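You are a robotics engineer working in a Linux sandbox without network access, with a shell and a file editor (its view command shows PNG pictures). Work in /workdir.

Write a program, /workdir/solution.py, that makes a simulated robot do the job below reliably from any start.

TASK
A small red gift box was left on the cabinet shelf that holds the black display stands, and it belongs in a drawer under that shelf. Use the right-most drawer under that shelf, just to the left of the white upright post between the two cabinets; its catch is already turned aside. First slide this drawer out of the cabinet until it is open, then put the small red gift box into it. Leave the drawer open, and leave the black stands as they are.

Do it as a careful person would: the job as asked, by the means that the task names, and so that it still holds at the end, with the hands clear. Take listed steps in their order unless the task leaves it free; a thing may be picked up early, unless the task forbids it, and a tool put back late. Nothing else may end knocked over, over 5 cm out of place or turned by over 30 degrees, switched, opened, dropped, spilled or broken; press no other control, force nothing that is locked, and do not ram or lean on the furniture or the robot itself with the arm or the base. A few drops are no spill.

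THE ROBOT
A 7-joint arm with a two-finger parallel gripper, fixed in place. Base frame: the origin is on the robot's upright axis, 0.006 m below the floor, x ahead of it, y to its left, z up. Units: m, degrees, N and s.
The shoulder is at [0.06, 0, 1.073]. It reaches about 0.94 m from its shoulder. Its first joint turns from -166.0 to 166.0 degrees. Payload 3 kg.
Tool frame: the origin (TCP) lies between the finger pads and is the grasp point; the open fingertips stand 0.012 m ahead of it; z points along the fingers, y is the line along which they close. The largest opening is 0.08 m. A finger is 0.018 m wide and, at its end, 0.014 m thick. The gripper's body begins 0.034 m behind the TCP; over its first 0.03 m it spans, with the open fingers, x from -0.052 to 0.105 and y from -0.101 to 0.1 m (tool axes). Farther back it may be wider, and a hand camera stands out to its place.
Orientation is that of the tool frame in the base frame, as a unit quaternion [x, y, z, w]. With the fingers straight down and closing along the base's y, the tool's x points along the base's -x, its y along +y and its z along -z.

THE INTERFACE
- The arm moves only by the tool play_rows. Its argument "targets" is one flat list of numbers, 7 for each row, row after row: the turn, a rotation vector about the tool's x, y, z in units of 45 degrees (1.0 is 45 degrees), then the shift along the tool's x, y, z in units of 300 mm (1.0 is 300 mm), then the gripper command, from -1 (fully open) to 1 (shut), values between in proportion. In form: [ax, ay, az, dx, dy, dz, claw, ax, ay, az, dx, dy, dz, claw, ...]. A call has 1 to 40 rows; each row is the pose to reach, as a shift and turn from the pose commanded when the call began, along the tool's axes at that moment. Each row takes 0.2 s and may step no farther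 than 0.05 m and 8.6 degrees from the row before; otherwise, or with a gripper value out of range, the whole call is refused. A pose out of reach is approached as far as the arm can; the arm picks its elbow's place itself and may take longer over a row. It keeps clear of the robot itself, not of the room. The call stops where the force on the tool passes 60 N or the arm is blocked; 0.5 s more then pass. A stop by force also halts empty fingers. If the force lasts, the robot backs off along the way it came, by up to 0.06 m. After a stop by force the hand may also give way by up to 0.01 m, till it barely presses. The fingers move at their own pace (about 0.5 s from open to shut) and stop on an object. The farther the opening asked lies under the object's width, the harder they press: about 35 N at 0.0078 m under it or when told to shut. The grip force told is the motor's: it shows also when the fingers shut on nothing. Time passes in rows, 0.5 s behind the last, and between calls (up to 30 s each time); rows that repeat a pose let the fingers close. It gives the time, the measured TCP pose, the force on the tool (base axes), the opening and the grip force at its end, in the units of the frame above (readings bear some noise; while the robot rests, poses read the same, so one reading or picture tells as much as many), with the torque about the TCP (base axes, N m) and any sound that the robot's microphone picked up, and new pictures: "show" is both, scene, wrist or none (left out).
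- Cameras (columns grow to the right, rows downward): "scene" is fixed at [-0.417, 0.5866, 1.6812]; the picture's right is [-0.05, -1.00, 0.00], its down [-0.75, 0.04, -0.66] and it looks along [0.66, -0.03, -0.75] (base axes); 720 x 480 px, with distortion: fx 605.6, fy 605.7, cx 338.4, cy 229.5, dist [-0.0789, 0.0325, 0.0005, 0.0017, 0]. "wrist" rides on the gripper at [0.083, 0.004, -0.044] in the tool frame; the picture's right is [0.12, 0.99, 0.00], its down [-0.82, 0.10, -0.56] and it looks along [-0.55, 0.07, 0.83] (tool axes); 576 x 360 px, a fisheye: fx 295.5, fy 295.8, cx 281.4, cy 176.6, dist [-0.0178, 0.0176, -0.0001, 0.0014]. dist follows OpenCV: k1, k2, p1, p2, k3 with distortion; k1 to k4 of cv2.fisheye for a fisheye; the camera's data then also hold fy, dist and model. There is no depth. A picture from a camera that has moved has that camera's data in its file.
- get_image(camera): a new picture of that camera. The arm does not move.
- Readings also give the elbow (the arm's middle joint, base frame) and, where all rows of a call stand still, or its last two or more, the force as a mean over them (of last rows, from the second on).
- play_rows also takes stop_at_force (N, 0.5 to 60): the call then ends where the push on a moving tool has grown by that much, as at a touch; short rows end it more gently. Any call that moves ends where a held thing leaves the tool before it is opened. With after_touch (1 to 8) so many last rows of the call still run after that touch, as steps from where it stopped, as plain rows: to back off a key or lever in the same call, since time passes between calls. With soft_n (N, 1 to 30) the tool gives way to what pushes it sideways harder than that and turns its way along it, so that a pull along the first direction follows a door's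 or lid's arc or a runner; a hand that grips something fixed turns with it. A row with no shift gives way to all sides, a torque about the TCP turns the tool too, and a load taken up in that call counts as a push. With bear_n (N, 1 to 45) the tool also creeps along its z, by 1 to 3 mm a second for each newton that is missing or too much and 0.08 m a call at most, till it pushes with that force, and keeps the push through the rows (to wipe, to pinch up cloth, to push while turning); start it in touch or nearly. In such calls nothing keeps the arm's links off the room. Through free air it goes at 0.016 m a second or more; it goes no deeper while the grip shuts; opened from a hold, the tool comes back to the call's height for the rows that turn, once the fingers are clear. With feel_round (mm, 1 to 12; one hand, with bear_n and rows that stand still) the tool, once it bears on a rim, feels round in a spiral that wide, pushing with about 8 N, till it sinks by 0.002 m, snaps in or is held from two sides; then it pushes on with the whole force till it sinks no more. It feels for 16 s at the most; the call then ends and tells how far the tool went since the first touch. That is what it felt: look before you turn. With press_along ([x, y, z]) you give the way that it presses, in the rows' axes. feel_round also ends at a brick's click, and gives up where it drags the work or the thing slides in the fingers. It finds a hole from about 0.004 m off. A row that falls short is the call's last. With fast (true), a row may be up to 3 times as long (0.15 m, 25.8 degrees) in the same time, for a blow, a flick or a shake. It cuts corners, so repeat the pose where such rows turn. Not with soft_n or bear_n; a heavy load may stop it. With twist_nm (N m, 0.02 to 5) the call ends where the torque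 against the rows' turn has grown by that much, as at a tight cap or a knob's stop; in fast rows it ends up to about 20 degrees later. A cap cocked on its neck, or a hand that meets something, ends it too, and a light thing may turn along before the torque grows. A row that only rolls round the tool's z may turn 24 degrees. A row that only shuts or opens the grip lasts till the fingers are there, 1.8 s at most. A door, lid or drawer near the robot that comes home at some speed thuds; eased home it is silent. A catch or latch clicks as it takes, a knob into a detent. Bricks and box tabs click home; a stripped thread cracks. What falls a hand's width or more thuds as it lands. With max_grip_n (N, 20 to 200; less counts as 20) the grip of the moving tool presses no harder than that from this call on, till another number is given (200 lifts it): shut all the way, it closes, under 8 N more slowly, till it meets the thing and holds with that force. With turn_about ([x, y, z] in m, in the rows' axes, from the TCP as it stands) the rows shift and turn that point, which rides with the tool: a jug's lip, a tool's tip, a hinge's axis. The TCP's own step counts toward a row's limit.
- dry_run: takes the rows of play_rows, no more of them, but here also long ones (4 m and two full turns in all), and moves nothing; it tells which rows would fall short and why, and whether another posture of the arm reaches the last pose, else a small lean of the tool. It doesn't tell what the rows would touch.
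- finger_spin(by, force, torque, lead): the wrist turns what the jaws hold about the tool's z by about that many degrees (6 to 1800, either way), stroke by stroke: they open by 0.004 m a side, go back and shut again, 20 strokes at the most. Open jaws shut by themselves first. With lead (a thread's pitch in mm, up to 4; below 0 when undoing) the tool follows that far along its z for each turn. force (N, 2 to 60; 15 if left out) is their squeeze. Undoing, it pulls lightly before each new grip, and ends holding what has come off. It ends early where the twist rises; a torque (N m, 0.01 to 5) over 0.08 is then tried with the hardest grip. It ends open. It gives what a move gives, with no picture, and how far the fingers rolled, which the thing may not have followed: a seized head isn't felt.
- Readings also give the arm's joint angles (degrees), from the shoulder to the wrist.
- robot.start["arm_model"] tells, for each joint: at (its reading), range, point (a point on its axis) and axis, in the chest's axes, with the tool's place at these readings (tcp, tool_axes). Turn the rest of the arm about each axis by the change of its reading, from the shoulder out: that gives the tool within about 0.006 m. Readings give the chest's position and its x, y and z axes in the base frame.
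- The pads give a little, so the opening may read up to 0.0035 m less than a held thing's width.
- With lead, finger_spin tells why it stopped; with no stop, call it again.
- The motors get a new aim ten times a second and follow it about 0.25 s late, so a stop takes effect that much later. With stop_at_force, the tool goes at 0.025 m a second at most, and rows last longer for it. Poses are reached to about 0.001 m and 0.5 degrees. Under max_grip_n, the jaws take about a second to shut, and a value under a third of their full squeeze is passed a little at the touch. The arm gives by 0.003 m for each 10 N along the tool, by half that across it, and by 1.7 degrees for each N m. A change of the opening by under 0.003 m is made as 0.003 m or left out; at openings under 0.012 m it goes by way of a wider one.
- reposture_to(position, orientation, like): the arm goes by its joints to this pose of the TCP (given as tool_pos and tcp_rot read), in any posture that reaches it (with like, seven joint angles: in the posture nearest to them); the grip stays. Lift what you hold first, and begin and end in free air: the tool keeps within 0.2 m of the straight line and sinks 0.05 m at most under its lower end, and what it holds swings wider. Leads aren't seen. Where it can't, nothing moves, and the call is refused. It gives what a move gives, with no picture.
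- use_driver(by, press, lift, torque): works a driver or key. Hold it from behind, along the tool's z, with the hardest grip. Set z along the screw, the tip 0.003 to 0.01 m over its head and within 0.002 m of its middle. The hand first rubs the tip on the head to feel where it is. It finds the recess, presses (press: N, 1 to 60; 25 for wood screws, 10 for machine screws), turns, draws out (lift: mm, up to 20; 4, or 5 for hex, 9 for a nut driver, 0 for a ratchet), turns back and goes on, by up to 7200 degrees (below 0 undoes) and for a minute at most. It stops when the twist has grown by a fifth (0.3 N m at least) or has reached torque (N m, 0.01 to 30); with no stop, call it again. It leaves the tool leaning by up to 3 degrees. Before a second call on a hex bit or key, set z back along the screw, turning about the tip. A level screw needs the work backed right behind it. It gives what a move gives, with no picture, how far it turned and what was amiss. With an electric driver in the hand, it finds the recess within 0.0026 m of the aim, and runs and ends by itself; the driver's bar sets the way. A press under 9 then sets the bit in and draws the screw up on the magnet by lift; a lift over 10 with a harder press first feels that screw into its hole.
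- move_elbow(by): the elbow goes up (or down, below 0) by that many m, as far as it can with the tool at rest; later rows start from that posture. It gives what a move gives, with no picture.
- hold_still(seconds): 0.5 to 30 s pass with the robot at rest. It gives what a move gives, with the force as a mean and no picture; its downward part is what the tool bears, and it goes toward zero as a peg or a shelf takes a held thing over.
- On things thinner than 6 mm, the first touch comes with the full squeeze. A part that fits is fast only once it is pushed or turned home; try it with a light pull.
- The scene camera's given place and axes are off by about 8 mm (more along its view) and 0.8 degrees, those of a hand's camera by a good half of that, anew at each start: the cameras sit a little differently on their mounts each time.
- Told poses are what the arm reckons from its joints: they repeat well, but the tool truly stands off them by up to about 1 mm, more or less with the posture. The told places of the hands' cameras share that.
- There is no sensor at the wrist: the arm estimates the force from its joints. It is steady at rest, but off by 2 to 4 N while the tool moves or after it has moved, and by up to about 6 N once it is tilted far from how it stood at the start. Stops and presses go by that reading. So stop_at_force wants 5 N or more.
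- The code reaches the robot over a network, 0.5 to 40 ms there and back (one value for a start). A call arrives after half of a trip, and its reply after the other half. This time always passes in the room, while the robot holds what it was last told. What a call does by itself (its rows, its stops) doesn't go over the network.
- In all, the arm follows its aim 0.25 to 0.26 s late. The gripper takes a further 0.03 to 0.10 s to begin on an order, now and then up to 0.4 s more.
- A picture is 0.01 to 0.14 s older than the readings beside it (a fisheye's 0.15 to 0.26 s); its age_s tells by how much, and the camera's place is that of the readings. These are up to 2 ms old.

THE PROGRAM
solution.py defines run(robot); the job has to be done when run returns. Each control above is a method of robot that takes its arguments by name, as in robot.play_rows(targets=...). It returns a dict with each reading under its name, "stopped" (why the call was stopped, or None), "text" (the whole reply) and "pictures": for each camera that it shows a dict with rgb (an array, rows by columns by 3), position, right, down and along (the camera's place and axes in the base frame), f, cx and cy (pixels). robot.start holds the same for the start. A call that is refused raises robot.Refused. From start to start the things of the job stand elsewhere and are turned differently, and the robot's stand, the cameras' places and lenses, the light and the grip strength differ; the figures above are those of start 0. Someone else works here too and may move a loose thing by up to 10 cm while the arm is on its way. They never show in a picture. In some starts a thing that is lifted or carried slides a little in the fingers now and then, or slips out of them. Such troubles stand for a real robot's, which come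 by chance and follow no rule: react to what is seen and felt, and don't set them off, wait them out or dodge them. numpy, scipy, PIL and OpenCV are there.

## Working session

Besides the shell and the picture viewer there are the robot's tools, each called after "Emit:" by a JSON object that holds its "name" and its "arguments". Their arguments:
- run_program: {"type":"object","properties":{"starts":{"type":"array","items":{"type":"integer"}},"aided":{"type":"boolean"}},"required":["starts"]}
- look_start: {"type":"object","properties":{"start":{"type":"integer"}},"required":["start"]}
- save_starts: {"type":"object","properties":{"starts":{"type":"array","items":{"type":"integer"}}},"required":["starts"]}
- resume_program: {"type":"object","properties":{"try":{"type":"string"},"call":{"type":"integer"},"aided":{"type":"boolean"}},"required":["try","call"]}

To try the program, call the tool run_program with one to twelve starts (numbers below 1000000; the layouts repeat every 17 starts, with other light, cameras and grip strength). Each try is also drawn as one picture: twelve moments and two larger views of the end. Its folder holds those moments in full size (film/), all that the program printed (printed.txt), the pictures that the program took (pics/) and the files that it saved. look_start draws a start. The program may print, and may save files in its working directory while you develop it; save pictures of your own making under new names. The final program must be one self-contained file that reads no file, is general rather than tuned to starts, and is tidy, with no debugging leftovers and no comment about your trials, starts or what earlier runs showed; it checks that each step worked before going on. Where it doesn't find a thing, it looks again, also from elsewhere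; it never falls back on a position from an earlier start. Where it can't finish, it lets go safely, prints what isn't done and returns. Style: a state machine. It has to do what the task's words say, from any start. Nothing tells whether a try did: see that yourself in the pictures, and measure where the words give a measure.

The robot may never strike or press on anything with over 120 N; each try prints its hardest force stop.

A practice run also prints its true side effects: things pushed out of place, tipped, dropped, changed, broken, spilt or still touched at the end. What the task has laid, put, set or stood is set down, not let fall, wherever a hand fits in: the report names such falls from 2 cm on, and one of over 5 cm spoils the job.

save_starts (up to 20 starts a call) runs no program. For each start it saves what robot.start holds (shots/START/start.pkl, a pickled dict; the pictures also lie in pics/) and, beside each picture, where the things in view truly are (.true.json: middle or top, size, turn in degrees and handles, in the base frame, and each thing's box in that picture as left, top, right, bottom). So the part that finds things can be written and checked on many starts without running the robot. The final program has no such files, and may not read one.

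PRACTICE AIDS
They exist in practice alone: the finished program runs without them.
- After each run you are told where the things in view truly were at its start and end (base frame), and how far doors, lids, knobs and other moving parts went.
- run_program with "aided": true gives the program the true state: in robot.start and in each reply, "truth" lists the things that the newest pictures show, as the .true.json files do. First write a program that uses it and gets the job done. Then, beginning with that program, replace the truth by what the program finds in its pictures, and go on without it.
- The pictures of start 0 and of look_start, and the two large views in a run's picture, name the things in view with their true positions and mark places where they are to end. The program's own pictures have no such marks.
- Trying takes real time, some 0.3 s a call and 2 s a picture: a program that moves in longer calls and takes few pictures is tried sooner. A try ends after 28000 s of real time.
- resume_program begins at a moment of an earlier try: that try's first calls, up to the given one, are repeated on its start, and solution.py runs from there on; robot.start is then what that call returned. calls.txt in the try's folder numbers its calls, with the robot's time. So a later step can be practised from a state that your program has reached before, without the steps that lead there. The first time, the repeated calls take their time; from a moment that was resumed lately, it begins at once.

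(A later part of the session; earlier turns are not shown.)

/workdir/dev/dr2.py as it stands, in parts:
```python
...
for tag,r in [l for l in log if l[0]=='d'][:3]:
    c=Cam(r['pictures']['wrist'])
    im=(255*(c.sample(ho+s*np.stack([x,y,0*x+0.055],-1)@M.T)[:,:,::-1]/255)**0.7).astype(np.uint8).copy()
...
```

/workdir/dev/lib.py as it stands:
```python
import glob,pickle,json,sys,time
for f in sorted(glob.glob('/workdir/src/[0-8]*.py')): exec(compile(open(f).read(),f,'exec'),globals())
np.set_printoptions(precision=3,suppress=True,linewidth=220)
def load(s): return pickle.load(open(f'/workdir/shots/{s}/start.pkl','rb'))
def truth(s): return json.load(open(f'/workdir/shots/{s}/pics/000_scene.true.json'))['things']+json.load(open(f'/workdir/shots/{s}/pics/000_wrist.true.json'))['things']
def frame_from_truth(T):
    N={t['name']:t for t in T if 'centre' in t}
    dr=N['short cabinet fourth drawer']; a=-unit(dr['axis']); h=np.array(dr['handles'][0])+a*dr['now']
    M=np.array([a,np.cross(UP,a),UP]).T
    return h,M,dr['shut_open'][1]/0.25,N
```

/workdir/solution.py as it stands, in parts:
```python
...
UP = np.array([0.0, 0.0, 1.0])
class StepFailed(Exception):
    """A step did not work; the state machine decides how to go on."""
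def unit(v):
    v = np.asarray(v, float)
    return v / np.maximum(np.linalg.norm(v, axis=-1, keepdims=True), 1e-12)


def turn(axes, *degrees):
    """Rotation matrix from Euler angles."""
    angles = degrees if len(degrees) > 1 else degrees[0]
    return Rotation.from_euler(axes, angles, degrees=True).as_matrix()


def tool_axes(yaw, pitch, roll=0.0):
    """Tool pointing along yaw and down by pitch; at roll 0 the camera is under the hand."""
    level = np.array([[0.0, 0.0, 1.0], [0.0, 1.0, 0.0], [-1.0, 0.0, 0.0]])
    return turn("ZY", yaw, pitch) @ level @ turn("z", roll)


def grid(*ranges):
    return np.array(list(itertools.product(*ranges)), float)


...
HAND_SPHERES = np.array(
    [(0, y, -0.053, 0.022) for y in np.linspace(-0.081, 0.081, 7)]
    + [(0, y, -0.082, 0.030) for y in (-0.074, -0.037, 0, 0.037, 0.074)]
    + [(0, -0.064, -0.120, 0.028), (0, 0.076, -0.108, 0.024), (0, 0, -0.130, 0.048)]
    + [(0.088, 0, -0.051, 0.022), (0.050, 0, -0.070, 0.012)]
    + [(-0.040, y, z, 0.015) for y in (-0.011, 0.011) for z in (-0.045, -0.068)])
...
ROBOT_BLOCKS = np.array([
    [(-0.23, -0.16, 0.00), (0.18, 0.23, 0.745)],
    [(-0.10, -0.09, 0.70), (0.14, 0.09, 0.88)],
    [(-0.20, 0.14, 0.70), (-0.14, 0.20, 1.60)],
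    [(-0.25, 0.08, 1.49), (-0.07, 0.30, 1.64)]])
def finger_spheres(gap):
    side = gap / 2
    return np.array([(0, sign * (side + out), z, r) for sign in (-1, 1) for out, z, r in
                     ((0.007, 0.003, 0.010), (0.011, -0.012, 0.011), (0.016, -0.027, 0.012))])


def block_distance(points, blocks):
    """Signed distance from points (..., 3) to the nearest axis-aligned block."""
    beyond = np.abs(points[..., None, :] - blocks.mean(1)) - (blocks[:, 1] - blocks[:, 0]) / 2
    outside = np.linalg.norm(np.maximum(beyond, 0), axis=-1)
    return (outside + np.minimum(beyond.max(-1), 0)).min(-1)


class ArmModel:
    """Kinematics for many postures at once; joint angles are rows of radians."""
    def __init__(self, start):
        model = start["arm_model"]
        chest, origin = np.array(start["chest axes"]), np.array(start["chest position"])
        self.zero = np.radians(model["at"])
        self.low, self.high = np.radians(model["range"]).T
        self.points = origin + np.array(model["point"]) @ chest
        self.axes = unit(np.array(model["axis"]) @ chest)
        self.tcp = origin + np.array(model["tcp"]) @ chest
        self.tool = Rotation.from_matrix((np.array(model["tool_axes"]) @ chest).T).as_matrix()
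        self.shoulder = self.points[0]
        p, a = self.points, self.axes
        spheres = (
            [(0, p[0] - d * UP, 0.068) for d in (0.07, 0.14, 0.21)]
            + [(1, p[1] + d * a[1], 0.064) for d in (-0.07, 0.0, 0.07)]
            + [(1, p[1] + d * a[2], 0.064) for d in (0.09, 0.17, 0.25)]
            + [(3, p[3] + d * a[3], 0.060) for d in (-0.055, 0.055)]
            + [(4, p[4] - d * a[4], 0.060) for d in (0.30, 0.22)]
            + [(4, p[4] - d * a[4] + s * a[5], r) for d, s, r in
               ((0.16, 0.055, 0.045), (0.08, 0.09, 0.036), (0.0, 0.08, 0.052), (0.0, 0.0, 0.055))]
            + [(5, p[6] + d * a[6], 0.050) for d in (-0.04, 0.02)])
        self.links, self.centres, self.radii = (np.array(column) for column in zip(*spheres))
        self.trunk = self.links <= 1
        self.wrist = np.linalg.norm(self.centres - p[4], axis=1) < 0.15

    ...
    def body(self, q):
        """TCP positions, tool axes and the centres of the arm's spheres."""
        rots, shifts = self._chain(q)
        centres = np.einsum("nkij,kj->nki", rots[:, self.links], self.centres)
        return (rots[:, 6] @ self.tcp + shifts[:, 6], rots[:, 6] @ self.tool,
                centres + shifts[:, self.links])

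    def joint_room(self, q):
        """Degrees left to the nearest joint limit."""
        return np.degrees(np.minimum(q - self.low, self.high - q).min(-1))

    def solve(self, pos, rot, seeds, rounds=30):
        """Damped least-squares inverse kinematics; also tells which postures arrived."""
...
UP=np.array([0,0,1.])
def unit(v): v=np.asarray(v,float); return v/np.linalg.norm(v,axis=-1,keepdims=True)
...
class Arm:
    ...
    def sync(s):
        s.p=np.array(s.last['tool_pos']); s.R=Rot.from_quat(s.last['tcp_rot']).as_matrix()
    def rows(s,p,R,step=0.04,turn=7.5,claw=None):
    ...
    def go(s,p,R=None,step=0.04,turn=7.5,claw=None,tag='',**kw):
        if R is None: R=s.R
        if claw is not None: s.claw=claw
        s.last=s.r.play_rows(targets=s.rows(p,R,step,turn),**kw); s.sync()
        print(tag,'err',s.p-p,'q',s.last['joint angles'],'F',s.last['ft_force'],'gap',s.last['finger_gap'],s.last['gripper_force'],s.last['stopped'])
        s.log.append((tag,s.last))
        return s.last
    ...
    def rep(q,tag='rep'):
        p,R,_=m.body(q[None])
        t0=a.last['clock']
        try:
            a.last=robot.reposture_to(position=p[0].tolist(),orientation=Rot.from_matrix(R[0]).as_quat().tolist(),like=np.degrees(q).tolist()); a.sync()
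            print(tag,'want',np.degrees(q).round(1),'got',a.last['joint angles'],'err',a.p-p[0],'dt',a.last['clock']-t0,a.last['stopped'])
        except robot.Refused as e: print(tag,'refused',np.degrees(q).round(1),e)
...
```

View /workdir/dev/w.png

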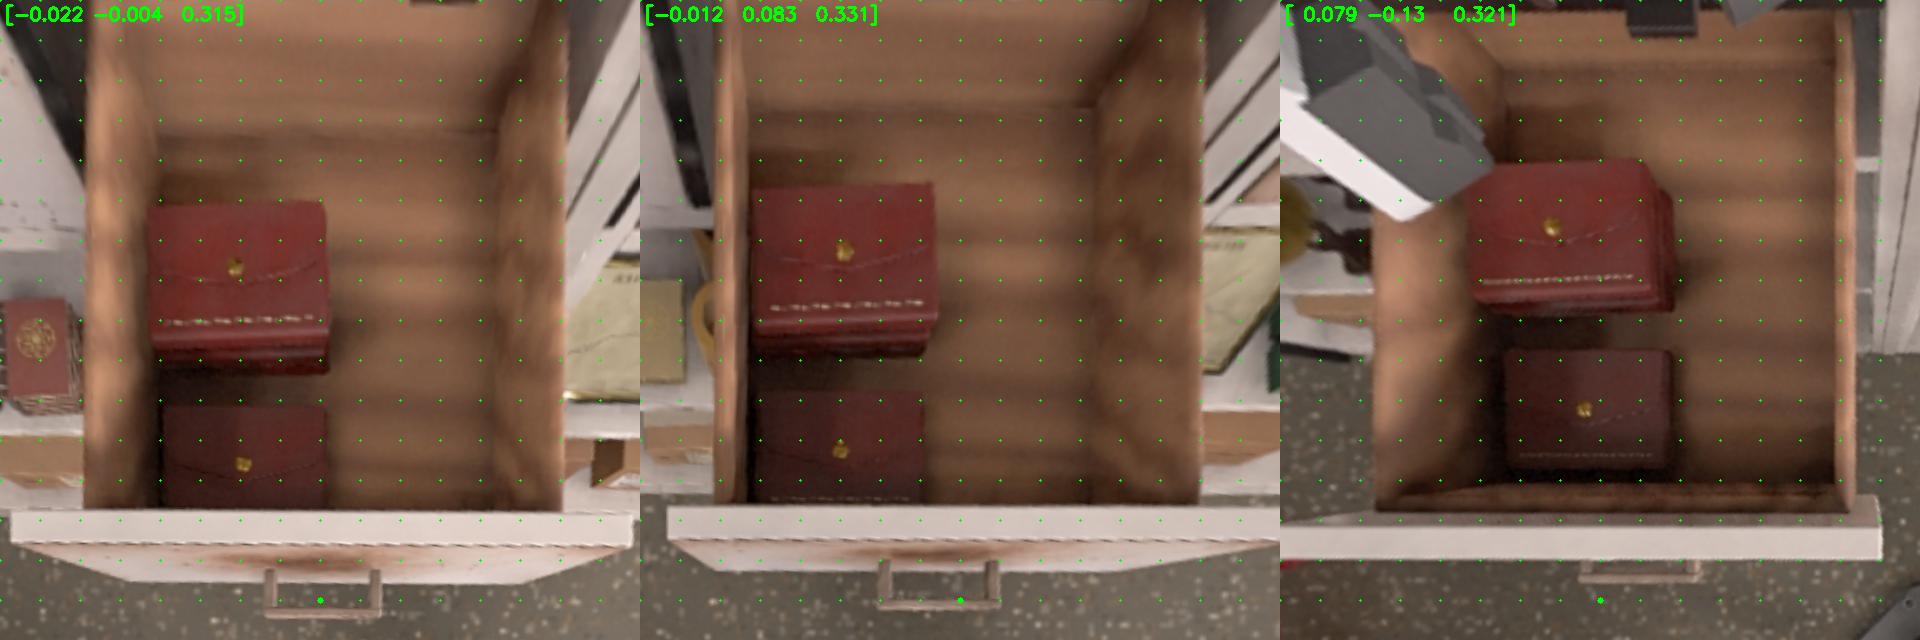

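```bash
cd /workdir; python3 - <<'E'
import sys; sys.path.insert(0,'/workdir/dev')
from lib import *
for s in range(0,57,4):
    d=load(s); R=Rotation.from_quat(d['tcp_rot']).as_matrix(); w=d['pictures']['wrist']; c=d['pictures']['scene']
    print(s,R.T@(w['position']-d['tool_pos']),R.T@w['along'],R.T@w['right'],w['f'],w['model'],w['rgb'].shape,w['rgb'].dtype,c['f'],c.get('model'),c['rgb'].shape)
print({(load(s)['pictures']['scene'].get('model'),load(s)['pictures']['wrist'].get('model')) for s in range(57)})
E
cat > src/10_camera.py <<'E'
# ------------------------------------------------------------------------------ cameras

@dataclass
class View:
    """A picture with its camera. The rows of axes are right, down and along."""
    rgb: np.ndarray
    usable: np.ndarray
    position: np.ndarray
    axes: np.ndarray
    focal: np.ndarray
    middle: np.ndarray
    dist: np.ndarray
    fisheye: bool

    @classmethod
    def of(cls, reply, camera):
        picture = reply["pictures"][camera]
        rgb = np.ascontiguousarray(picture["rgb"], np.uint8)
        axes = Rotation.from_matrix([picture[k] for k in ("right", "down", "along")])
        view = cls(rgb, np.ones(rgb.shape[:2], np.uint8), np.array(picture["position"], float),
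                   axes.as_matrix(), np.array([picture["f"], picture.get("fy", picture["f"])]),
                   np.array([picture["cx"], picture["cy"]]),
                   np.array(picture.get("dist", np.zeros(5)), float),
                   picture.get("model") == "fisheye")
        if camera == "wrist":
            view._mask_fingers(reply)
        return view

    def _mask_fingers(self, reply):
        rot = Rotation.from_quat(reply["tcp_rot"]).as_matrix()
        side = reply["finger_gap"] / 2
        finger = np.vstack([grid((-0.016, 0.016), (side - 0.007, side + 0.021), (0.018,)),
                            grid((-0.016, 0.016), (side - 0.007, side + 0.034), (-0.02,))])
        for mirror in (1, -1):
            outline = self.project(reply["tool_pos"] + (finger * (1, mirror, 1)) @ rot.T)
            cv2.fillConvexPoly(self.usable, cv2.convexHull(outline.astype(np.int32)), 0)

    def remounted(self, error):
        """The same picture with the camera shifted and turned (radians) in its own axes."""
        return replace(self, position=self.position + error[:3] @ self.axes,
                       axes=Rotation.from_rotvec(error[3:]).as_matrix().T @ self.axes)

    def project(self, points):
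        """Pixels of base-frame points; what the lens cannot see lands far outside."""
        x, y, z = np.moveaxis((points - self.position) @ self.axes.T, -1, 0)
        d = self.dist
        if self.fisheye:
            radius = np.hypot(x, y) + 1e-12
            angle = np.arctan2(radius, z)
            gain = angle * np.polyval([*d[::-1], 1], np.minimum(angle, 1.3) ** 2) / radius
            return np.stack([x * gain, y * gain], -1) * self.focal + self.middle
        x, y = x / np.maximum(z, 1e-4), y / np.maximum(z, 1e-4)
        r2 = x * x + y * y
        gain = np.polyval([d[4], d[1], d[0], 1], r2)
        flat = np.stack([x * gain + 2 * d[2] * x * y + d[3] * (r2 + 2 * x * x),
                         y * gain + 2 * d[3] * x * y + d[2] * (r2 + 2 * y * y)], -1)
        return np.where(r2[..., None] < 1.2, flat, 9.0) * self.focal + self.middle

    def rays(self, pixels):
        (fx, fy), (cx, cy) = self.focal, self.middle
        matrix = np.array([[fx, 0, cx], [0, fy, cy], [0, 0, 1]])
        undistort = cv2.fisheye.undistortPoints if self.fisheye else cv2.undistortPoints
        flat = undistort(np.array(pixels, float).reshape(-1, 1, 2), matrix, self.dist)[:, 0]
        return unit(np.c_[flat, np.ones(len(flat))] @ self.axes)

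    def shows(self, pixels):
        return sample(self.usable, pixels, cv2.INTER_NEAREST) > 0


def sample(image, pixels, mode=cv2.INTER_LINEAR):
    """Image values at pixels (..., 2), zero outside the image."""
    flat = np.asarray(pixels, np.float32).reshape(-1, 2)
    padded = np.vstack([flat, np.zeros((1024 - len(flat) % 1024, 2), np.float32)])
    values = cv2.remap(image, padded.reshape(-1, 1024, 2), None, mode)
    return values.reshape(len(padded), -1)[:len(flat)].reshape(pixels.shape[:-1] + image.shape[2:])


E
cat > src/20_cabinet.py <<'E'
# -------------------------------------------------------------------------- the cabinet

HANDLE_HEIGHT = 0.90
TRAVEL = 0.25
SHELF_Z = 0.115
FRONT_X, FRONT_BACK_X, FRONT_HALF, FRONT_LOW, FRONT_TOP = 0.025, 0.041, 0.14, -0.062, 0.078
TRAY_X, TRAY_BACK_X, TRAY_HALF, TRAY_FLOOR, TRAY_TOP = 0.050, 0.283, 0.116, -0.052, 0.045


@dataclass
class Cabinet:
    origin: np.ndarray
    yaw: float
    scale: float
    opening: float = 0.0

    @property
    def axes(self):
        return turn("z", self.yaw)

    def at(self, nominal):
        """Base-frame position of nominal cabinet coordinates."""
        return self.origin + self.scale * np.asarray(nominal, float) @ self.axes.T

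    def in_drawer(self, nominal):
        """The same for coordinates that slide with the drawer."""
        return self.at(np.asarray(nominal, float) - (self.opening, 0, 0))

    def nominal(self, points):
        return (points - self.origin) @ self.axes / self.scale

    def drawer_blocks(self):
        wall = TRAY_HALF + 0.01
        return np.array([
            [(FRONT_X, -FRONT_HALF, FRONT_LOW), (FRONT_BACK_X, FRONT_HALF, FRONT_TOP)],
            [(FRONT_BACK_X, -wall, FRONT_LOW), (TRAY_X, wall, TRAY_TOP)],
            [(FRONT_BACK_X, -wall, FRONT_LOW), (TRAY_BACK_X, -TRAY_HALF, TRAY_TOP)],
            [(FRONT_BACK_X, TRAY_HALF, FRONT_LOW), (TRAY_BACK_X, wall, TRAY_TOP)],
            [(FRONT_BACK_X, -wall, FRONT_LOW), (TRAY_BACK_X, wall, TRAY_FLOOR)],
            [(-0.003, -0.035, -0.008), (FRONT_X, 0.035, 0.008)]]) - (self.opening, 0, 0)

    def blocks(self):
        """The furniture as (low corner, high corner) blocks in nominal coordinates."""
        return np.concatenate([self.drawer_blocks(), [
            [(FRONT_X, -3, -2), (1, 3, SHELF_Z)],           # body
            [(0.013, -3, FRONT_TOP), (0.04, 3, 0.12)],      # black rail
            [(-0.008, -0.07, 0.086), (0.02, -0.03, 0.106)],  # tab of the turned catch
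            [(0.006, -0.07, 0.086), (0.02, 0.012, 0.106)],  # its arm
            [(-0.008, 0.25, -0.01), (0.03, 3, 0.106)],      # handles and catches to the left
            [(-0.008, -3, -0.01), (0.03, -0.3, 0.106)],     # and to the right
            [(0.018, -3, -2), (1, -0.143, 3)],              # post and long cabinet
            [(0.018, 0.29, 0), (1, 3, 3)],                  # glass doors
            [(0.085, -3, 0), (1, 3, 0.175)],                # front prongs of the stands
            [(0.125, -3, 0), (1, 3, 0.208)],                # their back prongs
            [(0.065, -3, 0.394), (1, 3, 3)],                # upper shelf and what it holds
            [(0.0, -3, 0.66), (1, 3, 3)],                   # top frame
            [(0.3, -3, -2), (1, 3, 3)]]])                   # back wall


E
cat > src/30_box.py <<'E'
# ------------------------------------------------------------------------- the gift box

BOX_SIZE = np.array([0.04, 0.05, 0.10])
CORNERS = grid(*[(-0.5, 0.5)] * 3)


@dataclass
class Box:
    centre: np.ndarray
    axes: np.ndarray
    size: np.ndarray

    def at(self, fractions):
        return self.centre + (fractions * self.size) @ self.axes.T

    def distance(self, points):
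        block = np.array([[-self.size / 2, self.size / 2]])
        return block_distance((points - self.centre) @ self.axes, block)

    def moved(self, pos, rot):
        return Box(pos + rot @ self.centre, rot @ self.axes, self.size)

    def seen_from(self, pos, rot):
        return self.moved(-rot.T @ pos, rot.T)

    def upright(self):
        """The box's axis that points most nearly up, and the height along it."""
        k = np.argmax(np.abs(self.axes[2]))
        return self.axes[:, k] * np.sign(self.axes[2, k]), self.size[k]


E
cat > src/50_plan.py <<'E'
# ----------------------------------------------------------------------------- planning

OPEN = 0.08
HANDLE_GAP = 0.04
LINK_MARGIN = 0.02
TRANSIT_MARGIN = 0.025


@dataclass
class Room:
    """What is known to be in the way."""
    cabinet: Cabinet = None
    box: Box = None
    on_shelf: cKDTree = None
    in_tray: cKDTree = None
    doubt: float = 0.0

    def distance(self, points):
        nearest = np.full(points.shape[:-1], 0.15)
        if self.cabinet:
            nominal = block_distance(self.cabinet.nominal(points), self.cabinet.blocks())
            nearest = nominal * self.cabinet.scale
        if self.box:
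            nearest = np.minimum(nearest, self.box.distance(points))
        for things in (self.on_shelf, self.in_tray):
            if things is not None:
                nearest = np.minimum(nearest, things.query(points, distance_upper_bound=0.12)[0])
        return nearest - self.doubt

    def around(self, pos, rot, spheres):
        """Least room left around spheres that ride on the tool, for poses of any shape."""
        centres = pos[..., None, :] + spheres[:, :3] @ np.swapaxes(rot, -1, -2)
        return (self.distance(centres) - spheres[:, 3]).min(-1)


def hand_spheres(gap):
    return np.vstack([HAND_SPHERES, finger_spheres(gap)])


def tightness(room):
    """Cost of passing something this closely; infinite where it would touch."""
    return np.where(room > 0.001, 6 * np.exp(-np.maximum(room, 0) / 0.007), np.inf)


def subdivide(pos, rot, parts):
    """Poses along the straight legs between waypoints, shaped (candidates, waypoints, ...)."""
    positions, rotations = [pos[:, 0]], [rot[:, 0]]
    for k in range(pos.shape[1] - 1):
        swing = Rotation.from_matrix(rot[:, k + 1] @ rot[:, k].transpose(0, 2, 1)).as_rotvec()
        for t in np.arange(1, parts + 1) / parts:
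            positions.append(pos[:, k] + t * (pos[:, k + 1] - pos[:, k]))
            rotations.append(Rotation.from_rotvec(t * swing).as_matrix() @ rot[:, k])
    return np.stack(positions, 1), np.stack(rotations, 1)


class Planner:
    """Finds postures and joint routes that keep the arm off the room and off itself."""

    def __init__(self, model, room):
        self.model, self.room = model, room
        self.random = np.random.default_rng(0)

    def link_room(self, q):
        """Room beyond the margin between the links and the room, and within the robot."""
        m = self.model
        pos, rot, links = m.body(q)
        hand = pos[:, None] + HAND_SPHERES[:, :3] @ rot.transpose(0, 2, 1)
        centres = np.concatenate([links, hand], 1)
        radii = np.r_[m.radii, HAND_SPHERES[:, 3]]
        outer, far = (np.r_[part, np.ones(len(HAND_SPHERES), bool)] for part in (~m.trunk, m.wrist))
        apart = np.linalg.norm(centres[:, far, None] - links[:, None, m.trunk], axis=-1)
        return np.min([
            (self.room.distance(links[:, ~m.trunk]) - m.radii[~m.trunk]).min(1),
            (block_distance(centres[:, outer], ROBOT_BLOCKS) - radii[outer]).min(1),
            (apart - radii[far, None] - m.radii[m.trunk]).min((1, 2))], 0) - LINK_MARGIN

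    def choose(self, pos, rot, cost, q_now, seeds=16, keep=40):
        """Pick the best of the candidate tool paths that the arm can follow.

        Returns its index and its first posture. With one seed the path has to
        begin from the present posture.
        """
        order = np.argsort(cost)[:np.isfinite(cost).sum()]
        for first in range(0, min(len(order), 8 * keep), keep):
            picks = np.repeat(order[first:first + keep], seeds)
            q = self._seeds(pos[picks, 0])
            q[::seeds] = q_now
            q_first, effort = self._follow(pos[picks], rot[picks], q)
            total = cost[picks] + effort + 0.25 * np.linalg.norm(q_first - q_now, axis=1)
            if np.isfinite(total).any():
                return picks[np.argmin(total)], q_first[np.argmin(total)]
        raise StepFailed("the arm has no free way there")

    def _seeds(self, targets):
        spread = self.random.uniform(-1, 1, (len(targets), 7)) * [50, 30, 50, 20, 140, 45, 150]
        q = np.radians([0, 10, 0, 120, 0, 55, -45] + spread)
        away = targets - self.model.shoulder
        q[:, 0] += np.arctan2(away[:, 1], away[:, 0])
        return q

    def _follow(self, pos, rot, seeds):
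        """First postures of the paths, and a cost that is infinite where one cannot be followed."""
        m = self.model
        q_first, arrived = m.solve(pos[:, 0], rot[:, 0], seeds, 40)
        alive = np.flatnonzero(arrived)
        q, worst = q_first[alive], np.zeros(len(alive))
        for k in range(pos.shape[1]):
            if not len(alive):
                break
            before = q
            q, arrived = m.solve(pos[alive, k], rot[alive, k], before, 10)
            jump = np.degrees(np.abs(q - before)[:, :6].max(1))
            joints, links = m.joint_room(q), self.link_room(q)
            worst = np.maximum(worst, 3 * np.exp(-joints / 12) + np.exp(-np.abs(links) / 0.02)
                               + (jump / 25) ** 2 + 0.4 * q[:, 2] ** 2)
            good = arrived & (jump < 30) & (joints > 8) & (links > 0)
            alive, q, worst = alive[good], q[good], worst[good]
        effort = np.full(len(pos), np.inf)
        effort[alive] = worst
        return q_first, effort

    def _room_at(self, q, spheres):
        pos, rot, _ = self.model.body(q)
        return np.minimum(self.link_room(q), self.room.around(pos, rot, spheres))

    def route(self, q_from, q_to, spheres):
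        """Postures that lead to q_to along straight lines in joint space."""
        ends = np.array([q_from, q_to])
        end_room = self._room_at(ends, spheres)

        def is_free(a, b):
            q = np.linspace(a, b, int(np.abs(b - a).max() / 0.03) + 2)
            from_ends = np.linalg.norm(q[:, None] - ends, axis=-1)
            needed = np.minimum((end_room - 0.003 + 0.02 * from_ends).min(1), TRANSIT_MARGIN)
            return (self._room_at(q, spheres) >= needed).all()

        if is_free(q_from, q_to):
            return [q_to]
        outward, inward = [], []
        for spread in np.linspace(0.12, 0.8, 400):
            via = q_from + self.random.random() * (q_to - q_from) + self.random.normal(0, spread, 7)
            if self.model.joint_room(via) < 8 or self._room_at(via[None], spheres) < TRANSIT_MARGIN:
                continue
            leaves, arrives = is_free(q_from, via), is_free(via, q_to)
            if leaves and arrives:
                return [via, q_to]
            if leaves or arrives:
                (outward if leaves else inward).append(via)
                if spread > 0.3 and outward and inward and is_free(outward[-1], inward[-1]):
                    return [outward[-1], inward[-1], q_to]
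        raise StepFailed("no free route between two postures")


def view_poses(eye, target, mount_pos, mount_axes):
    """Tool poses that aim the wrist camera at a target from about that eye, with costs."""
    positions, rotations, costs = [], [], []
    for roll, *shift in grid((0, -25, 25, -60, 60), *[(0, -0.05, 0.05)] * 2, (0, 0.05, 0.1)):
        along = unit(target - eye - shift)
        right = unit(np.cross(UP, along))
        rot = np.c_[right, np.cross(along, right), along] @ turn("z", roll) @ mount_axes
        positions.append(eye + shift - rot @ mount_pos)
        rotations.append(rot)
        costs.append(abs(roll) / 60 + 20 * np.linalg.norm(shift))
    return np.array(positions), np.array(rotations), np.array(costs)


def handle_pulls(room):
    """Paths (before the handle, at it, pulled out) that pinch the bar from above and below."""
    cabinet = room.cabinet
    stops = [end for end in (TRAVEL, 0.19, 0.16, 0.13, 0.11) if end > cabinet.opening + 0.005]
    options = grid(range(-40, 41, 10), (0, 6, 12), (-90, 90), stops)
    rot = np.array([cabinet.axes @ tool_axes(*option[:3]) for option in options])
    grip = np.tile(cabinet.in_drawer((0, 0, 0)), (len(rot), 1))
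    end = cabinet.at(-options[:, 3:] * (1, 0, 0))
    pos = np.stack([grip - 0.06 * rot[:, :, 2], grip, end, end - 0.028 * cabinet.axes[:, 0]], 1)
    cost = 0.5 * tightness(room.around(grip, rot, hand_spheres(HANDLE_GAP)))
    cost += (options[:, 0] / 50) ** 2 + np.where(options[:, 3] < TRAVEL, 8 - 25 * options[:, 3], 0)
    return pos, np.repeat(rot[:, None], 4, 1), cost


def front_pulls(room):
    """Paths (above, behind the front panel, pulled out) that draw the drawer with shut fingers."""
    cabinet = room.cabinet
    options = grid((-0.04, 0, 0.04), (80, 90), (0, 180))
    rot = np.array([cabinet.axes @ tool_axes(0, pitch, roll) for _, pitch, roll in options])
    behind = cabinet.in_drawer([(FRONT_BACK_X + 0.026, y, FRONT_TOP - 0.004) for y in options[:, 0]])
    end = behind - (TRAVEL - cabinet.opening + 0.02) * cabinet.scale * cabinet.axes[:, 0]
    pos = np.stack([behind + 0.07 * UP, behind, end, end + 0.07 * UP], 1)
    cost = tightness(room.around(behind, rot, hand_spheres(0.02))) + 5 * np.abs(options[:, 0])
    return pos, np.repeat(rot[:, None], 4, 1), cost


def box_grips(room):
    """Grips from above on two opposite faces: positions, tool axes, widths and costs."""
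    box = room.box
    up, height = box.upright()
    grips = []
    for k, sign in itertools.product(range(3), (1, -1)):
        across, width = sign * box.axes[:, k], box.size[k]
        if abs(across @ up) > 0.5 or width > OPEN - 0.012:
            continue
        for lean, depth in grid(range(-50, 51, 5), (0.020, 0.014)):
            along = Rotation.from_rotvec(np.radians(lean) * across).apply(-up)
            grips.append((box.centre + (height / 2 - depth) * up,
                          np.c_[np.cross(across, along), across, along],
                          width, 150 * (0.02 - depth) + 20 * width))
    pos, rot, width, cost = (np.array(column) for column in zip(*grips))
    way_in = pos[:, None] - np.linspace(0, 0.08, 5)[:, None] * rot[:, None, :, 2]
    others = replace(room, box=None).around(way_in, rot[:, None], hand_spheres(OPEN)).min(1)
    palm = Room(box=box).around(pos, rot, HAND_SPHERES)
    return pos, rot, width, cost + tightness(others) + 0.1 * tightness(palm + 0.002)


def carries(room, pos, rot, held, count):
    """The best paths (lifted, past the shelf's edge, over the spot, set down) for a held box."""
    cabinet, room = room.cabinet, replace(room, box=None)
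    box = held.moved(pos, rot)
    up, height = box.upright()
    righted = Rotation.align_vectors(UP, up)[0].as_matrix() @ rot
    spots = grid(np.arange(0.09, 0.225, 0.01), np.arange(-0.08, 0.085, 0.01), (TRAY_FLOOR,))
    spots = cabinet.in_drawer(spots) + height / 2 * UP
    spots = spots[room.distance(spots + (0.03 - height / 2) * UP) > 0.5 * box.size.min() + 0.003]
    spins = np.arange(-120, 121, 10)
    end_rot = np.tile([turn("z", spin) @ righted for spin in spins], (len(spots), 1, 1))
    end = np.repeat(spots, len(spins), 0) - end_rot @ held.centre
    cost = (tightness(room.around(end, end_rot, hand_spheres(0.07)))
            + tightness(room.around(end + 0.025 * UP, end_rot, box_spheres(held)))
            + np.tile(np.abs(spins), len(spots)) / 300).reshape(len(spots), len(spins))
    if not np.isfinite(cost).any():
        return np.zeros((0, 5, 3)), np.zeros((0, 5, 3, 3)), np.zeros(0)
    best = cost.argmin(0) * len(spins) + np.arange(len(spins))
    best = best[np.argsort(cost.min(0))[:count]]
    end, end_rot, cost = end[best], end_rot[best], cost.ravel()[best]

    x, y, z = cabinet.nominal(box.centre)
    clear_z = cabinet.at((0, 0, SHELF_Z + 0.02 if z > SHELF_Z else TRAY_FLOOR + 0.02))[2]
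    lifted = pos + max(0.0, clear_z - box.at(CORNERS)[:, 2].min()) * UP
    detour = (min(x, -0.045) - x, np.clip(y, -0.07, 0.07) - y, 0)
    paths = []
    for share in (1.0, 0.5, 0.0):
        edge = lifted + cabinet.scale * cabinet.axes @ np.multiply(detour, (1, share, 1))
        for spot, spot_rot, spot_cost in zip(end, end_rot, cost):
            paths.append(([pos, lifted, edge, np.r_[spot[:2], lifted[2]], spot],
                          [rot, rot, rot, spot_rot, spot_rot], spot_cost + 1 - share))
    way, way_rot, cost = (np.array(column) for column in zip(*paths))
    fine, fine_rot = subdivide(way, way_rot, 4)
    load = np.vstack([hand_spheres(0.055), box_spheres(held)])
    passing = room.around(fine[:, 5:-1], fine_rot[:, 5:-1], load).min(1)
    return way, way_rot, cost + 0.5 * tightness(passing)


def box_spheres(held):
    """Points on a held box, as spheres of no size in tool axes."""
    points = held.at(grid(*[(-0.5, 0, 0.5)] * 3))
    return np.c_[points, np.zeros(len(points))]


E
cat > src/60_arm.py <<'E'
# ------------------------------------------------------------------------------- motion

class Arm:
    """The robot's controls in terms of base-frame poses, with its latest readings."""

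    ROW_S, ROW_DEGREES, MAX_ROWS = 0.2, 5.0, 40

    def __init__(self, robot, planner):
        self.robot, self.planner = robot, planner
        self._read(robot.start)
        self.claw = 1 - 2 * min(self.gap / OPEN, 1)

    def _read(self, reply):
        self.pos = np.array(reply["tool_pos"])
        self.rot = Rotation.from_quat(reply["tcp_rot"]).as_matrix()
        self.q = np.radians(reply["joint angles"])
        self.gap, self.squeeze = reply["finger_gap"], reply["gripper_force"]
        self.force = np.array(reply["ft_force"])
        return reply

    def _rows(self, swing, shift, fractions, **options):
        targets = [float(value) for t in fractions
                   for value in (*(t * swing / 45), *(t * shift / 0.3), self.claw)]
        return self._read(self.robot.play_rows(targets=targets, **options))

    def rest(self, rows=1, **options):
        return self._rows(np.zeros(3), np.zeros(3), [0] * rows, **options)

    def grip(self, gap, **options):
        self.claw = float(np.clip(1 - 2 * gap / OPEN, -1, 1))
        self.rest(3, **options)

    def picture(self, camera="wrist"):
        """A picture taken at rest, so that it agrees with the readings."""
        return View.of(self.rest(show=camera), camera)

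    def line(self, pos, rot=None, speed=0.1, **options):
        """Move the tool straight; returns why the robot stopped early, or None."""
        rot = self.rot if rot is None else rot
        for _ in range(4):
            shift = self.rot.T @ (pos - self.pos)
            swing = Rotation.from_matrix(self.rot.T @ rot).as_rotvec(degrees=True)
            rows = int(max(np.linalg.norm(shift) / (speed * self.ROW_S),
                           np.linalg.norm(swing) / self.ROW_DEGREES)) + 1
            fractions = np.arange(1, rows + 1)[:self.MAX_ROWS] / rows
            stopped = self._rows(swing, shift, fractions, **options)["stopped"]
            if stopped or rows <= self.MAX_ROWS:
                return stopped
        return "the tool does not arrive"

    def free_line(self, pos, rot=None, speed=0.1, **options):
        """A straight move on which nothing should be met."""
        stopped = self.line(pos, rot, speed, **options)
        if stopped:
            raise StepFailed(f"a move was stopped: {stopped}")

    def travel(self, q_goal):
        """Go to a posture with an empty hand, along a checked route."""
        for corner in self.planner.route(self.q, q_goal, hand_spheres(self.gap)):
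            self._reposture(corner)

    def _reposture(self, q, splits=3):
        if np.abs(q - self.q).max() < np.radians(70) or not splits:
            pos, rot, _ = self.planner.model.body(q[None])
            try:
                reply = self._read(self.robot.reposture_to(
                    position=pos[0].tolist(), like=np.degrees(q).tolist(),
                    orientation=Rotation.from_matrix(rot[0]).as_quat().tolist()))
            except self.robot.Refused:
                if not splits:
                    raise
            else:
                if reply["stopped"]:
                    raise StepFailed(f"a move was stopped: {reply['stopped']}")
                return
        self._reposture((self.q + q) / 2, splits - 1)
        self._reposture(q, splits - 1)


E
cat > dev/logger.py <<'E'

import pickle as _pk, time as _tm
np.set_printoptions(precision=4,suppress=True,linewidth=200)
class _Log:
    def __init__(s,r): s._r=r; s.start=r.start; s.Refused=r.Refused; s.log=[('start',{},s._slim(r.start))]; s.f=open('trace.txt','w'); s.last=r.start; s.seen={}; s._t(r.start)
    def _slim(s,rep): return {k:v for k,v in rep.items() if k not in('scene','wrist')}
    def _t(s,rep):
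        if rep.get('truth'): s.truth=rep['truth']
    def __getattr__(s,n):
        fn=getattr(s._r,n)
        def g(**kw):
            o={k:v for k,v in kw.items() if k not in('targets','position','orientation','like')}
            try: rep=fn(**kw)
            except s.Refused as e: print('REFUSED',n,e,file=s.f); raise
            s.log.append((n,kw,s._slim(rep))); s.last=rep; s._t(rep)
            dq=np.abs(np.array(kw['like'])-rep['joint angles']).max().round(1) if 'like' in kw else len(kw.get('targets',[]))//7
            print(len(s.log)-1,rep.get('clock'),n[:4],dq,o or '',rep.get('tool_pos'),[round(x) for x in rep.get('joint angles',[])],rep.get('ft_force'),rep.get('finger_gap'),rep.get('gripper_force'),rep['stopped'] or '',[l for l in rep['text'].split('\n') if 'sound' in l or 'heard' in l] or '',file=s.f,flush=True)
            return rep
        return g
    def note(s,*a): print('#',*a,file=s.f,flush=True); s.log[-1][2].setdefault('notes',[]).append(a)
_run=run
def run(robot):
    global LOG
    LOG=_Log(robot)
    try: _run(LOG)
    finally:
        _pk.dump(LOG.log,open('log.pkl','wb')); LOG.note('cpu',_tm.process_time())
E
cat > dev/aided.py <<'E'
def run(robot):
    room=Room(); pl=Planner(ArmModel(robot.start),room); arm=Arm(robot,pl)
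    w=View.of(robot.start,'wrist'); mp=arm.rot.T@(w.position-arm.pos); ma=w.axes@arm.rot
    def upd():
        for t in robot.truth:
            if t['name']=='short cabinet fourth drawer' and 'now' in t:
                a=-unit(t['axis']); s=t['shut_open'][1]/0.25
                if room.cabinet is None: room.cabinet=Cabinet(np.array(t['handles'][0])+a*t['now'],np.degrees(np.arctan2(a[1],a[0])),s)
                room.cabinet.opening=t['now']/s
            if t['name']=='gift box': room.box=Box(np.array(t['centre']),turn('z',t['yaw']),np.array(t['size']))
    def look(eye,target,tag,both=False):
        pos,rot,cost=view_poses(eye,target,mp,ma)
        cost=cost+tightness(room.around(pos,rot,hand_spheres(OPEN))-0.02)
        i,q=pl.choose(pos[:,None],rot[:,None],cost,arm.q,seeds=6,keep=25)
        arm.travel(q); arm.rest(show='both' if both else 'wrist'); robot.note(tag,cost[i]); upd()
    upd(); c=room.cabinet; out=-c.axes[:,0]
    look(c.at((-0.30,0.05,0.32)),c.at((0.03,0.05,0.08)),'cab')
    look(c.at((-0.19,0.17,0.17)),c.at((0.03,0.05,0.06)),'cab')
    look(c.at((-0.19,-0.10,0.15)),c.at((0.03,0.02,0.06)),'cab')
    pos,rot,cost=handle_pulls(room)
    i,q=pl.choose(*subdivide(pos,rot,5),cost,arm.q); robot.note('pull',cost[i],c.axes.T@rot[i,0,:,2],c.nominal(pos[i,2]))
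    arm.travel(q); arm.picture(); robot.note('handle'); arm.grip(HANDLE_GAP)
    arm.line(pos[i,1]-rot[i,0,:,2]*0.02,rot[i,0]); arm.line(pos[i,1],rot[i,0],0.02,stop_at_force=10)
    arm.grip(0,max_grip_n=200,soft_n=12); arm.rest(); robot.note('gripped')
    L=(pos[i,2]-pos[i,1])@out
    arm.line(arm.pos+out*(L-0.012),speed=0.05,soft_n=12); robot.note('pulled')
    if L>0.24*c.scale: arm.line(arm.pos+out*0.02,speed=0.01,stop_at_force=10); arm.line(arm.pos-out*0.003,speed=0.02)
    arm.grip(HANDLE_GAP); arm.line(arm.pos+out*0.028,show='wrist'); c.opening=L/c.scale; upd(); arm.grip(OPEN)
    look(c.in_drawer((0.0,0.07,0.34)),c.in_drawer((0.16,0.0,0.02)),'tray')
    if c.opening<0.24:
        pos,rot,cost=front_pulls(room)
        i,q=pl.choose(*subdivide(pos,rot,4),cost,arm.q); robot.note('front',cost)
        arm.grip(0.02); arm.travel(q); arm.line(pos[i,1],rot[i,1],0.04)
        arm.line(pos[i,2]-out*0.015,speed=0.03); arm.line(arm.pos+out*0.02,speed=0.01,stop_at_force=10)
        arm.line(arm.pos-out*0.012); arm.line(arm.pos+UP*0.07,show='wrist'); upd(); arm.grip(OPEN)
        look(c.in_drawer((0.0,0.07,0.34)),c.in_drawer((0.16,0.0,0.02)),'tray')
    look(c.in_drawer((0.07,-0.06,0.33)),c.in_drawer((0.17,-0.02,0.02)),'tray')
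    P=[Box(np.array(t['centre']),turn('z',t['yaw']),np.array(t['size'])).at(grid(*[np.linspace(-.5,.5,12)]*2,(-.5,.5))) for t in robot.truth if 'size' in t and 'centre' in t and c.nominal(np.array(t['centre']))[0]<0.02 and abs(c.nominal(np.array(t['centre']))[2])<0.06]
    if P: room.in_tray=cKDTree(np.vstack(P))
    b=c.nominal(room.box.centre)
    for e in ((-0.17,-0.11,0.17),(-0.2,-0.04,0.13),(-0.2,0.04,0.17),(-0.17,0.11,0.14)):
        look(c.at(b+e),c.at(b+(0,0,0.02)),'box')
    gp,gr,gw,gc=box_grips(room); rows=[]
    for k in np.argsort(gc)[:24]:
        if not np.isfinite(gc[k]): break
        for w_,r_,c_ in zip(*carries(room,gp[k],gr[k],room.box.seen_from(gp[k],gr[k]),3)):
            rows.append((np.vstack([gp[k]-0.08*gr[k][:,2],w_]),np.concatenate([gr[k][None],r_]),gw[k],gc[k]+c_))
    pos,rot,width,cost=(np.array(x) for x in zip(*rows))
    i,q=pl.choose(*subdivide(pos,rot,3),cost,arm.q,seeds=8); robot.note('grip',cost[i],cost.min(),width[i],(c.axes.T@rot[i,0]).T.ravel(),c.nominal(pos[i,-1]))
    held=room.box.seen_from(pos[i,1],rot[i,1]); old=room.box.centre
    arm.travel(q); arm.picture(); upd(); robot.note('pregrip',room.box.centre-old)
    if np.linalg.norm(room.box.centre-old)>0.005: return
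    arm.free_line(pos[i,1],rot[i,1],0.05); arm.picture(); robot.note('atgrip'); arm.grip(0,max_grip_n=25)
    arm.free_line(pos[i,2],rot[i,2],0.04); arm.picture(); robot.note('held')
    for k in (3,4): arm.free_line(pos[i,k],rot[i,k],0.08)
    arm.free_line(pos[i,5]+UP*0.03,rot[i,5],0.08); arm.rest(show='both'); robot.note('held')
    arm.line(pos[i,5]-UP*0.008,rot[i,5],0.01,stop_at_force=6); robot.note('down',arm.pos-pos[i,5])
    arm.grip(min(OPEN,arm.gap+0.02)); arm.line(arm.pos+UP*0.1); arm.grip(OPEN); arm.picture(); upd()
    look(c.in_drawer((0.0,0.07,0.34)),c.in_drawer((0.16,0.0,0.02)),'end')
    look(c.in_drawer((0.07,-0.06,0.33)),c.in_drawer((0.17,-0.02,0.02)),'end')
E
cat src/[0-6]*.py dev/aided.py dev/logger.py > solution.py; python3 -c "import ast;ast.parse(open('solution.py').read())"
```

```text
0 [ 0.083  0.003 -0.044] [-0.554  0.072  0.829] [ 0.119  0.993 -0.006] 295.5 fisheye (360, 576, 3) uint8 605.6 radial (480, 720, 3)
4 [ 0.084 -0.001 -0.045] [-0.594 -0.012  0.804] [0.056 0.997 0.056] 313.9 fisheye (360, 576, 3) uint8 590.4 radial (480, 720, 3)
8 [ 0.087 -0.004 -0.047] [-0.555 -0.054  0.83 ] [0.042 0.995 0.093] 324.6 fisheye (360, 576, 3) uint8 599.6 radial (480, 720, 3)
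12 [ 0.095  0.001 -0.05 ] [-0.531 -0.02   0.847] [0.029 0.999 0.042] 308.2 fisheye (360, 576, 3) uint8 587.8 radial (480, 720, 3)
16 [ 0.087 -0.001 -0.049] [-0.541 -0.059  0.839] [-0.086  0.996  0.015] 309.2 fisheye (360, 576, 3) uint8 630.2 radial (480, 720, 3)
20 [ 0.087 -0.003 -0.047] [-0.592 -0.037  0.805] [-0.062  0.998  0.001] 311.6 fisheye (360, 576, 3) uint8 605.6 radial (480, 720, 3)
24 [ 0.094  0.001 -0.047] [-0.559 -0.018  0.829] [-0.002  1.     0.021] 312.7 fisheye (360, 576, 3) uint8 593.7 radial (480, 720, 3)
28 [ 0.091  0.001 -0.044] [-0.573  0.038  0.819] [ 0.04   0.999 -0.018] 308.8 fisheye (360, 576, 3) uint8 605.6 radial (480, 720, 3)
32 [ 0.084  0.006 -0.045] [-0.574  0.057  0.817] [-0.016  0.997 -0.08 ] 288.6 fisheye (360, 576, 3) uint8 582.0 radial (480, 720, 3)
36 [ 0.085  0.003 -0.049] [-0.617 -0.009  0.787] [-0.028  1.    -0.011] 326.9 fisheye (360, 576, 3) uint8 587.8 radial (480, 720, 3)
40 [ 0.086 -0.004 -0.048] [-0.618 -0.067  0.784] [-0.081  0.997  0.021] 315.2 fisheye (360, 576, 3) uint8 593.7 radial (480, 720, 3)
44 [ 0.087  0.    -0.044] [-0.581 -0.011  0.814] [-0.075  0.996 -0.04 ] 325.0 fisheye (360, 576, 3) uint8 611.6 radial (480, 720, 3)
48 [ 0.092  0.006 -0.048] [-0.598  0.005  0.802] [0.061 0.997 0.039] 309.8 fisheye (360, 576, 3) uint8 593.7 radial (480, 720, 3)
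52 [ 0.085 -0.003 -0.047] [-0.561 -0.027  0.827] [-0.053  0.999 -0.004] 322.5 fisheye (360, 576, 3) uint8 593.7 radial (480, 720, 3)
56 [ 0.09  -0.006 -0.05 ] [-0.544  0.029  0.839] [ 0.     0.999 -0.035] 298.8 fisheye (360, 576, 3) uint8 599.6 radial (480, 720, 3)
{('radial', 'fisheye')}
```

Emit:
{"name": "run_program", "arguments": {"starts": [3,1], "aided": true}}

```text
start 3: the program crashed; ended at 49 s after 35 calls; force stops 0; side effects: none; picture: runs/007_start3/film.png
truly, at the start (base frame, m): short cabinet fourth drawer middle [0.362, 0.787, 0.823], slid to 0.0 (shut 0.0, open 0.23); gift box middle [0.269, 0.758, 0.992], turned -157.0 degrees; bag of wadding middle [0.495, 0.589, 0.975]; short cabinet fourth drawer catch middle [0.303, 0.676, 0.926], turned to 90.0 degrees (shut 0.0, open 90.0); long cabinet first drawer catch middle [0.496, 0.478, 0.888], turned to -0.0 degrees (shut 0.0, open 90.0); display stand middle [0.378, 0.74, 0.981], turned -46.0 degrees; plate easel middle [0.372, 0.8, 1.285], turned -56.0 degrees; picture frame middle [0.634, 0.605, 1.226], turned -45.0 degrees; picture frame middle [0.634, 0.607, 1.236], turned -45.0 degrees; picture frame middle [0.633, 0.606, 1.256], turned -45.0 degrees; picture frame middle [0.636, 0.606, 1.246], turned -46.0 degrees; brass wall plate middle [0.368, 0.798, 1.329], turned -56.0 degrees; picture frame middle [0.637, 0.606, 1.266], turned -46.0 degrees; picture frame middle [0.636, 0.605, 1.276], turned -45.0 degrees; picture frame middle [0.636, 0.607, 1.286], turned -45.0 degrees; picture frame middle [0.637, 0.606, 1.296], turned -45.0 degrees
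truly, at the end (base frame, m): short cabinet fourth drawer middle [0.198, 0.626, 0.823], slid to 0.2299 (shut 0.0, open 0.23); gift box middle [0.269, 0.758, 0.992], turned -157.0 degrees; short cabinet fourth drawer top [0.214, 0.642, 0.79], turned -46.0 degrees; display stand middle [0.257, 0.872, 0.981], turned -47.0 degrees; plate easel middle [0.372, 0.8, 1.285], turned -56.0 degrees; short cabinet fourth drawer catch middle [0.303, 0.676, 0.926], turned to 90.0 degrees (shut 0.0, open 90.0); display stand middle [0.378, 0.74, 0.981], turned -46.0 degrees; display stand middle [0.319, 0.931, 0.981], turned -49.0 degrees; display stand middle [0.144, 0.985, 0.981], turned -47.0 degrees; brass wall plate middle [0.368, 0.798, 1.329], turned -56.0 degrees; short cabinet third drawer catch middle [0.086, 0.897, 0.888], turned to -0.0 degrees (shut 0.0, open 90.0); leather purse middle [0.205, 0.703, 0.828], turned -43.0 degrees; display stand middle [0.438, 0.804, 0.981], turned -44.0 degrees; leather purse middle [0.202, 0.701, 0.813], turned -44.0 degrees; leather purse middle [0.204, 0.701, 0.798], turned -44.0 degrees; display stand middle [0.2, 1.051, 0.981], turned -50.0 degrees
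truly, parts that move: short cabinet fourth drawer slides from 0 (shut) to 230 (open) mm: 0 at the start, 0 to 230.3 on the way, 229.9 at the end; short cabinet fourth drawer catch turns from 0 (shut) to 90 (open) degrees: 90 at the start, 90 to 90 on the way, 90 at the end; long cabinet first drawer catch turns from 0 (shut) to 90 (open) degrees: -0 at the start, -0 to -0 on the way, -0 at the end; short cabinet third drawer catch turns from 0 (shut) to 90 (open) degrees: -0 at the start, -0 to -0 on the way, -0 at the end; short cabinet third drawer slides from 0 (shut) to 230 (open) mm: 0 at the start, 0 to 0 on the way, 0 at the end; long cabinet first drawer slides from 0 (shut) to 230 (open) mm: 0 at the start, 0 to 0 on the way, 0 at the end
Traceback (most recent call last):
  File "solution.py", line 735, in run
    try: _run(LOG)
         ~~~~^^^^^
  File "solution.py", line 699, in run
    i,q=pl.choose(*subdivide(pos,rot,3),cost,arm.q,seeds=8); robot.note('grip',cost[i],cost.min(),width[i],(c.axes.T@rot[i,0]).T.ravel(),c.nominal(pos[i,-1]))
        ~~~~~~~~~^^^^^^^^^^^^^^^^^^^^^^^^^^^^^^^^^^^^^^^^^^
  File "solution.py", line 406, in choose
    raise StepFailed("the arm has no free way there")
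<run_path>.StepFailed: the arm has no free way there

start 1: the program crashed; ended at 11 s after 7 calls; force stops 0; side effects: none; picture: runs/007_start1/film.png
truly, at the start (base frame, m): short cabinet fourth drawer middle [0.6, 0.473, 0.945], slid to 0.0 (shut 0.0, open 0.27); gift box middle [0.381, 0.552, 1.144], turned 9.0 degrees; short cabinet fourth drawer catch middle [0.529, 0.343, 1.066], turned to 90.0 degrees (shut 0.0, open 90.0); plate easel middle [0.611, 0.488, 1.487], turned -56.0 degrees; display stand middle [0.537, 0.502, 1.134], turned -45.0 degrees; copper tumbler middle [0.645, 0.4, 1.133], turned 94.0 degrees; brass wall plate middle [0.607, 0.485, 1.539], turned -56.0 degrees
truly, at the end (base frame, m): short cabinet fourth drawer middle [0.6, 0.473, 0.945], slid to 0.0 (shut 0.0, open 0.27); gift box middle [0.381, 0.552, 1.144], turned 9.0 degrees; short cabinet fourth drawer catch middle [0.529, 0.343, 1.066], turned to 90.0 degrees (shut 0.0, open 90.0); copper tumbler middle [0.645, 0.4, 1.133], turned 94.0 degrees; display stand middle [0.537, 0.502, 1.134], turned -45.0 degrees; bag of wadding middle [0.754, 0.238, 1.124]; long cabinet first drawer catch middle [0.754, 0.109, 1.021], turned to -0.0 degrees (shut 0.0, open 90.0); display stand middle [0.614, 0.58, 1.134], turned -44.0 degrees; display stand middle [0.404, 0.65, 1.134], turned -47.0 degrees; short cabinet third drawer catch middle [0.278, 0.605, 1.021], turned to -0.0 degrees (shut 0.0, open 90.0); plate easel middle [0.611, 0.488, 1.487], turned -56.0 degrees
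truly, parts that move: short cabinet fourth drawer slides from 0 (shut) to 270 (open) mm: 0 at the start, 0 to 0 on the way, 0 at the end; short cabinet fourth drawer catch turns from 0 (shut) to 90 (open) degrees: 90 at the start, 90 to 90 on the way, 90 at the end; short cabinet third drawer catch turns from 0 (shut) to 90 (open) degrees: -0 at the start, -0 to -0 on the way, -0 at the end; short cabinet third drawer slides from 0 (shut) to 270 (open) mm: 0 at the start, 0 to 0 on the way, 0 at the end; long cabinet first drawer catch turns from 0 (shut) to 90 (open) degrees: -0 at the start, -0 to -0 on the way, -0 at the end
Traceback (most recent call last):
  File "solution.py", line 735, in run
    try: _run(LOG)
         ~~~~^^^^^
  File "solution.py", line 671, in run
    i,q=pl.choose(*subdivide(pos,rot,5),cost,arm.q); robot.note('pull',cost[i],c.axes.T@rot[i,0,:,2],c.nominal(pos[i,2]))
        ~~~~~~~~~^^^^^^^^^^^^^^^^^^^^^^^^^^^^^^^^^^
  File "solution.py", line 406, in choose
    raise StepFailed("the arm has no free way there")
<run_path>.StepFailed: the arm has no free way there
```

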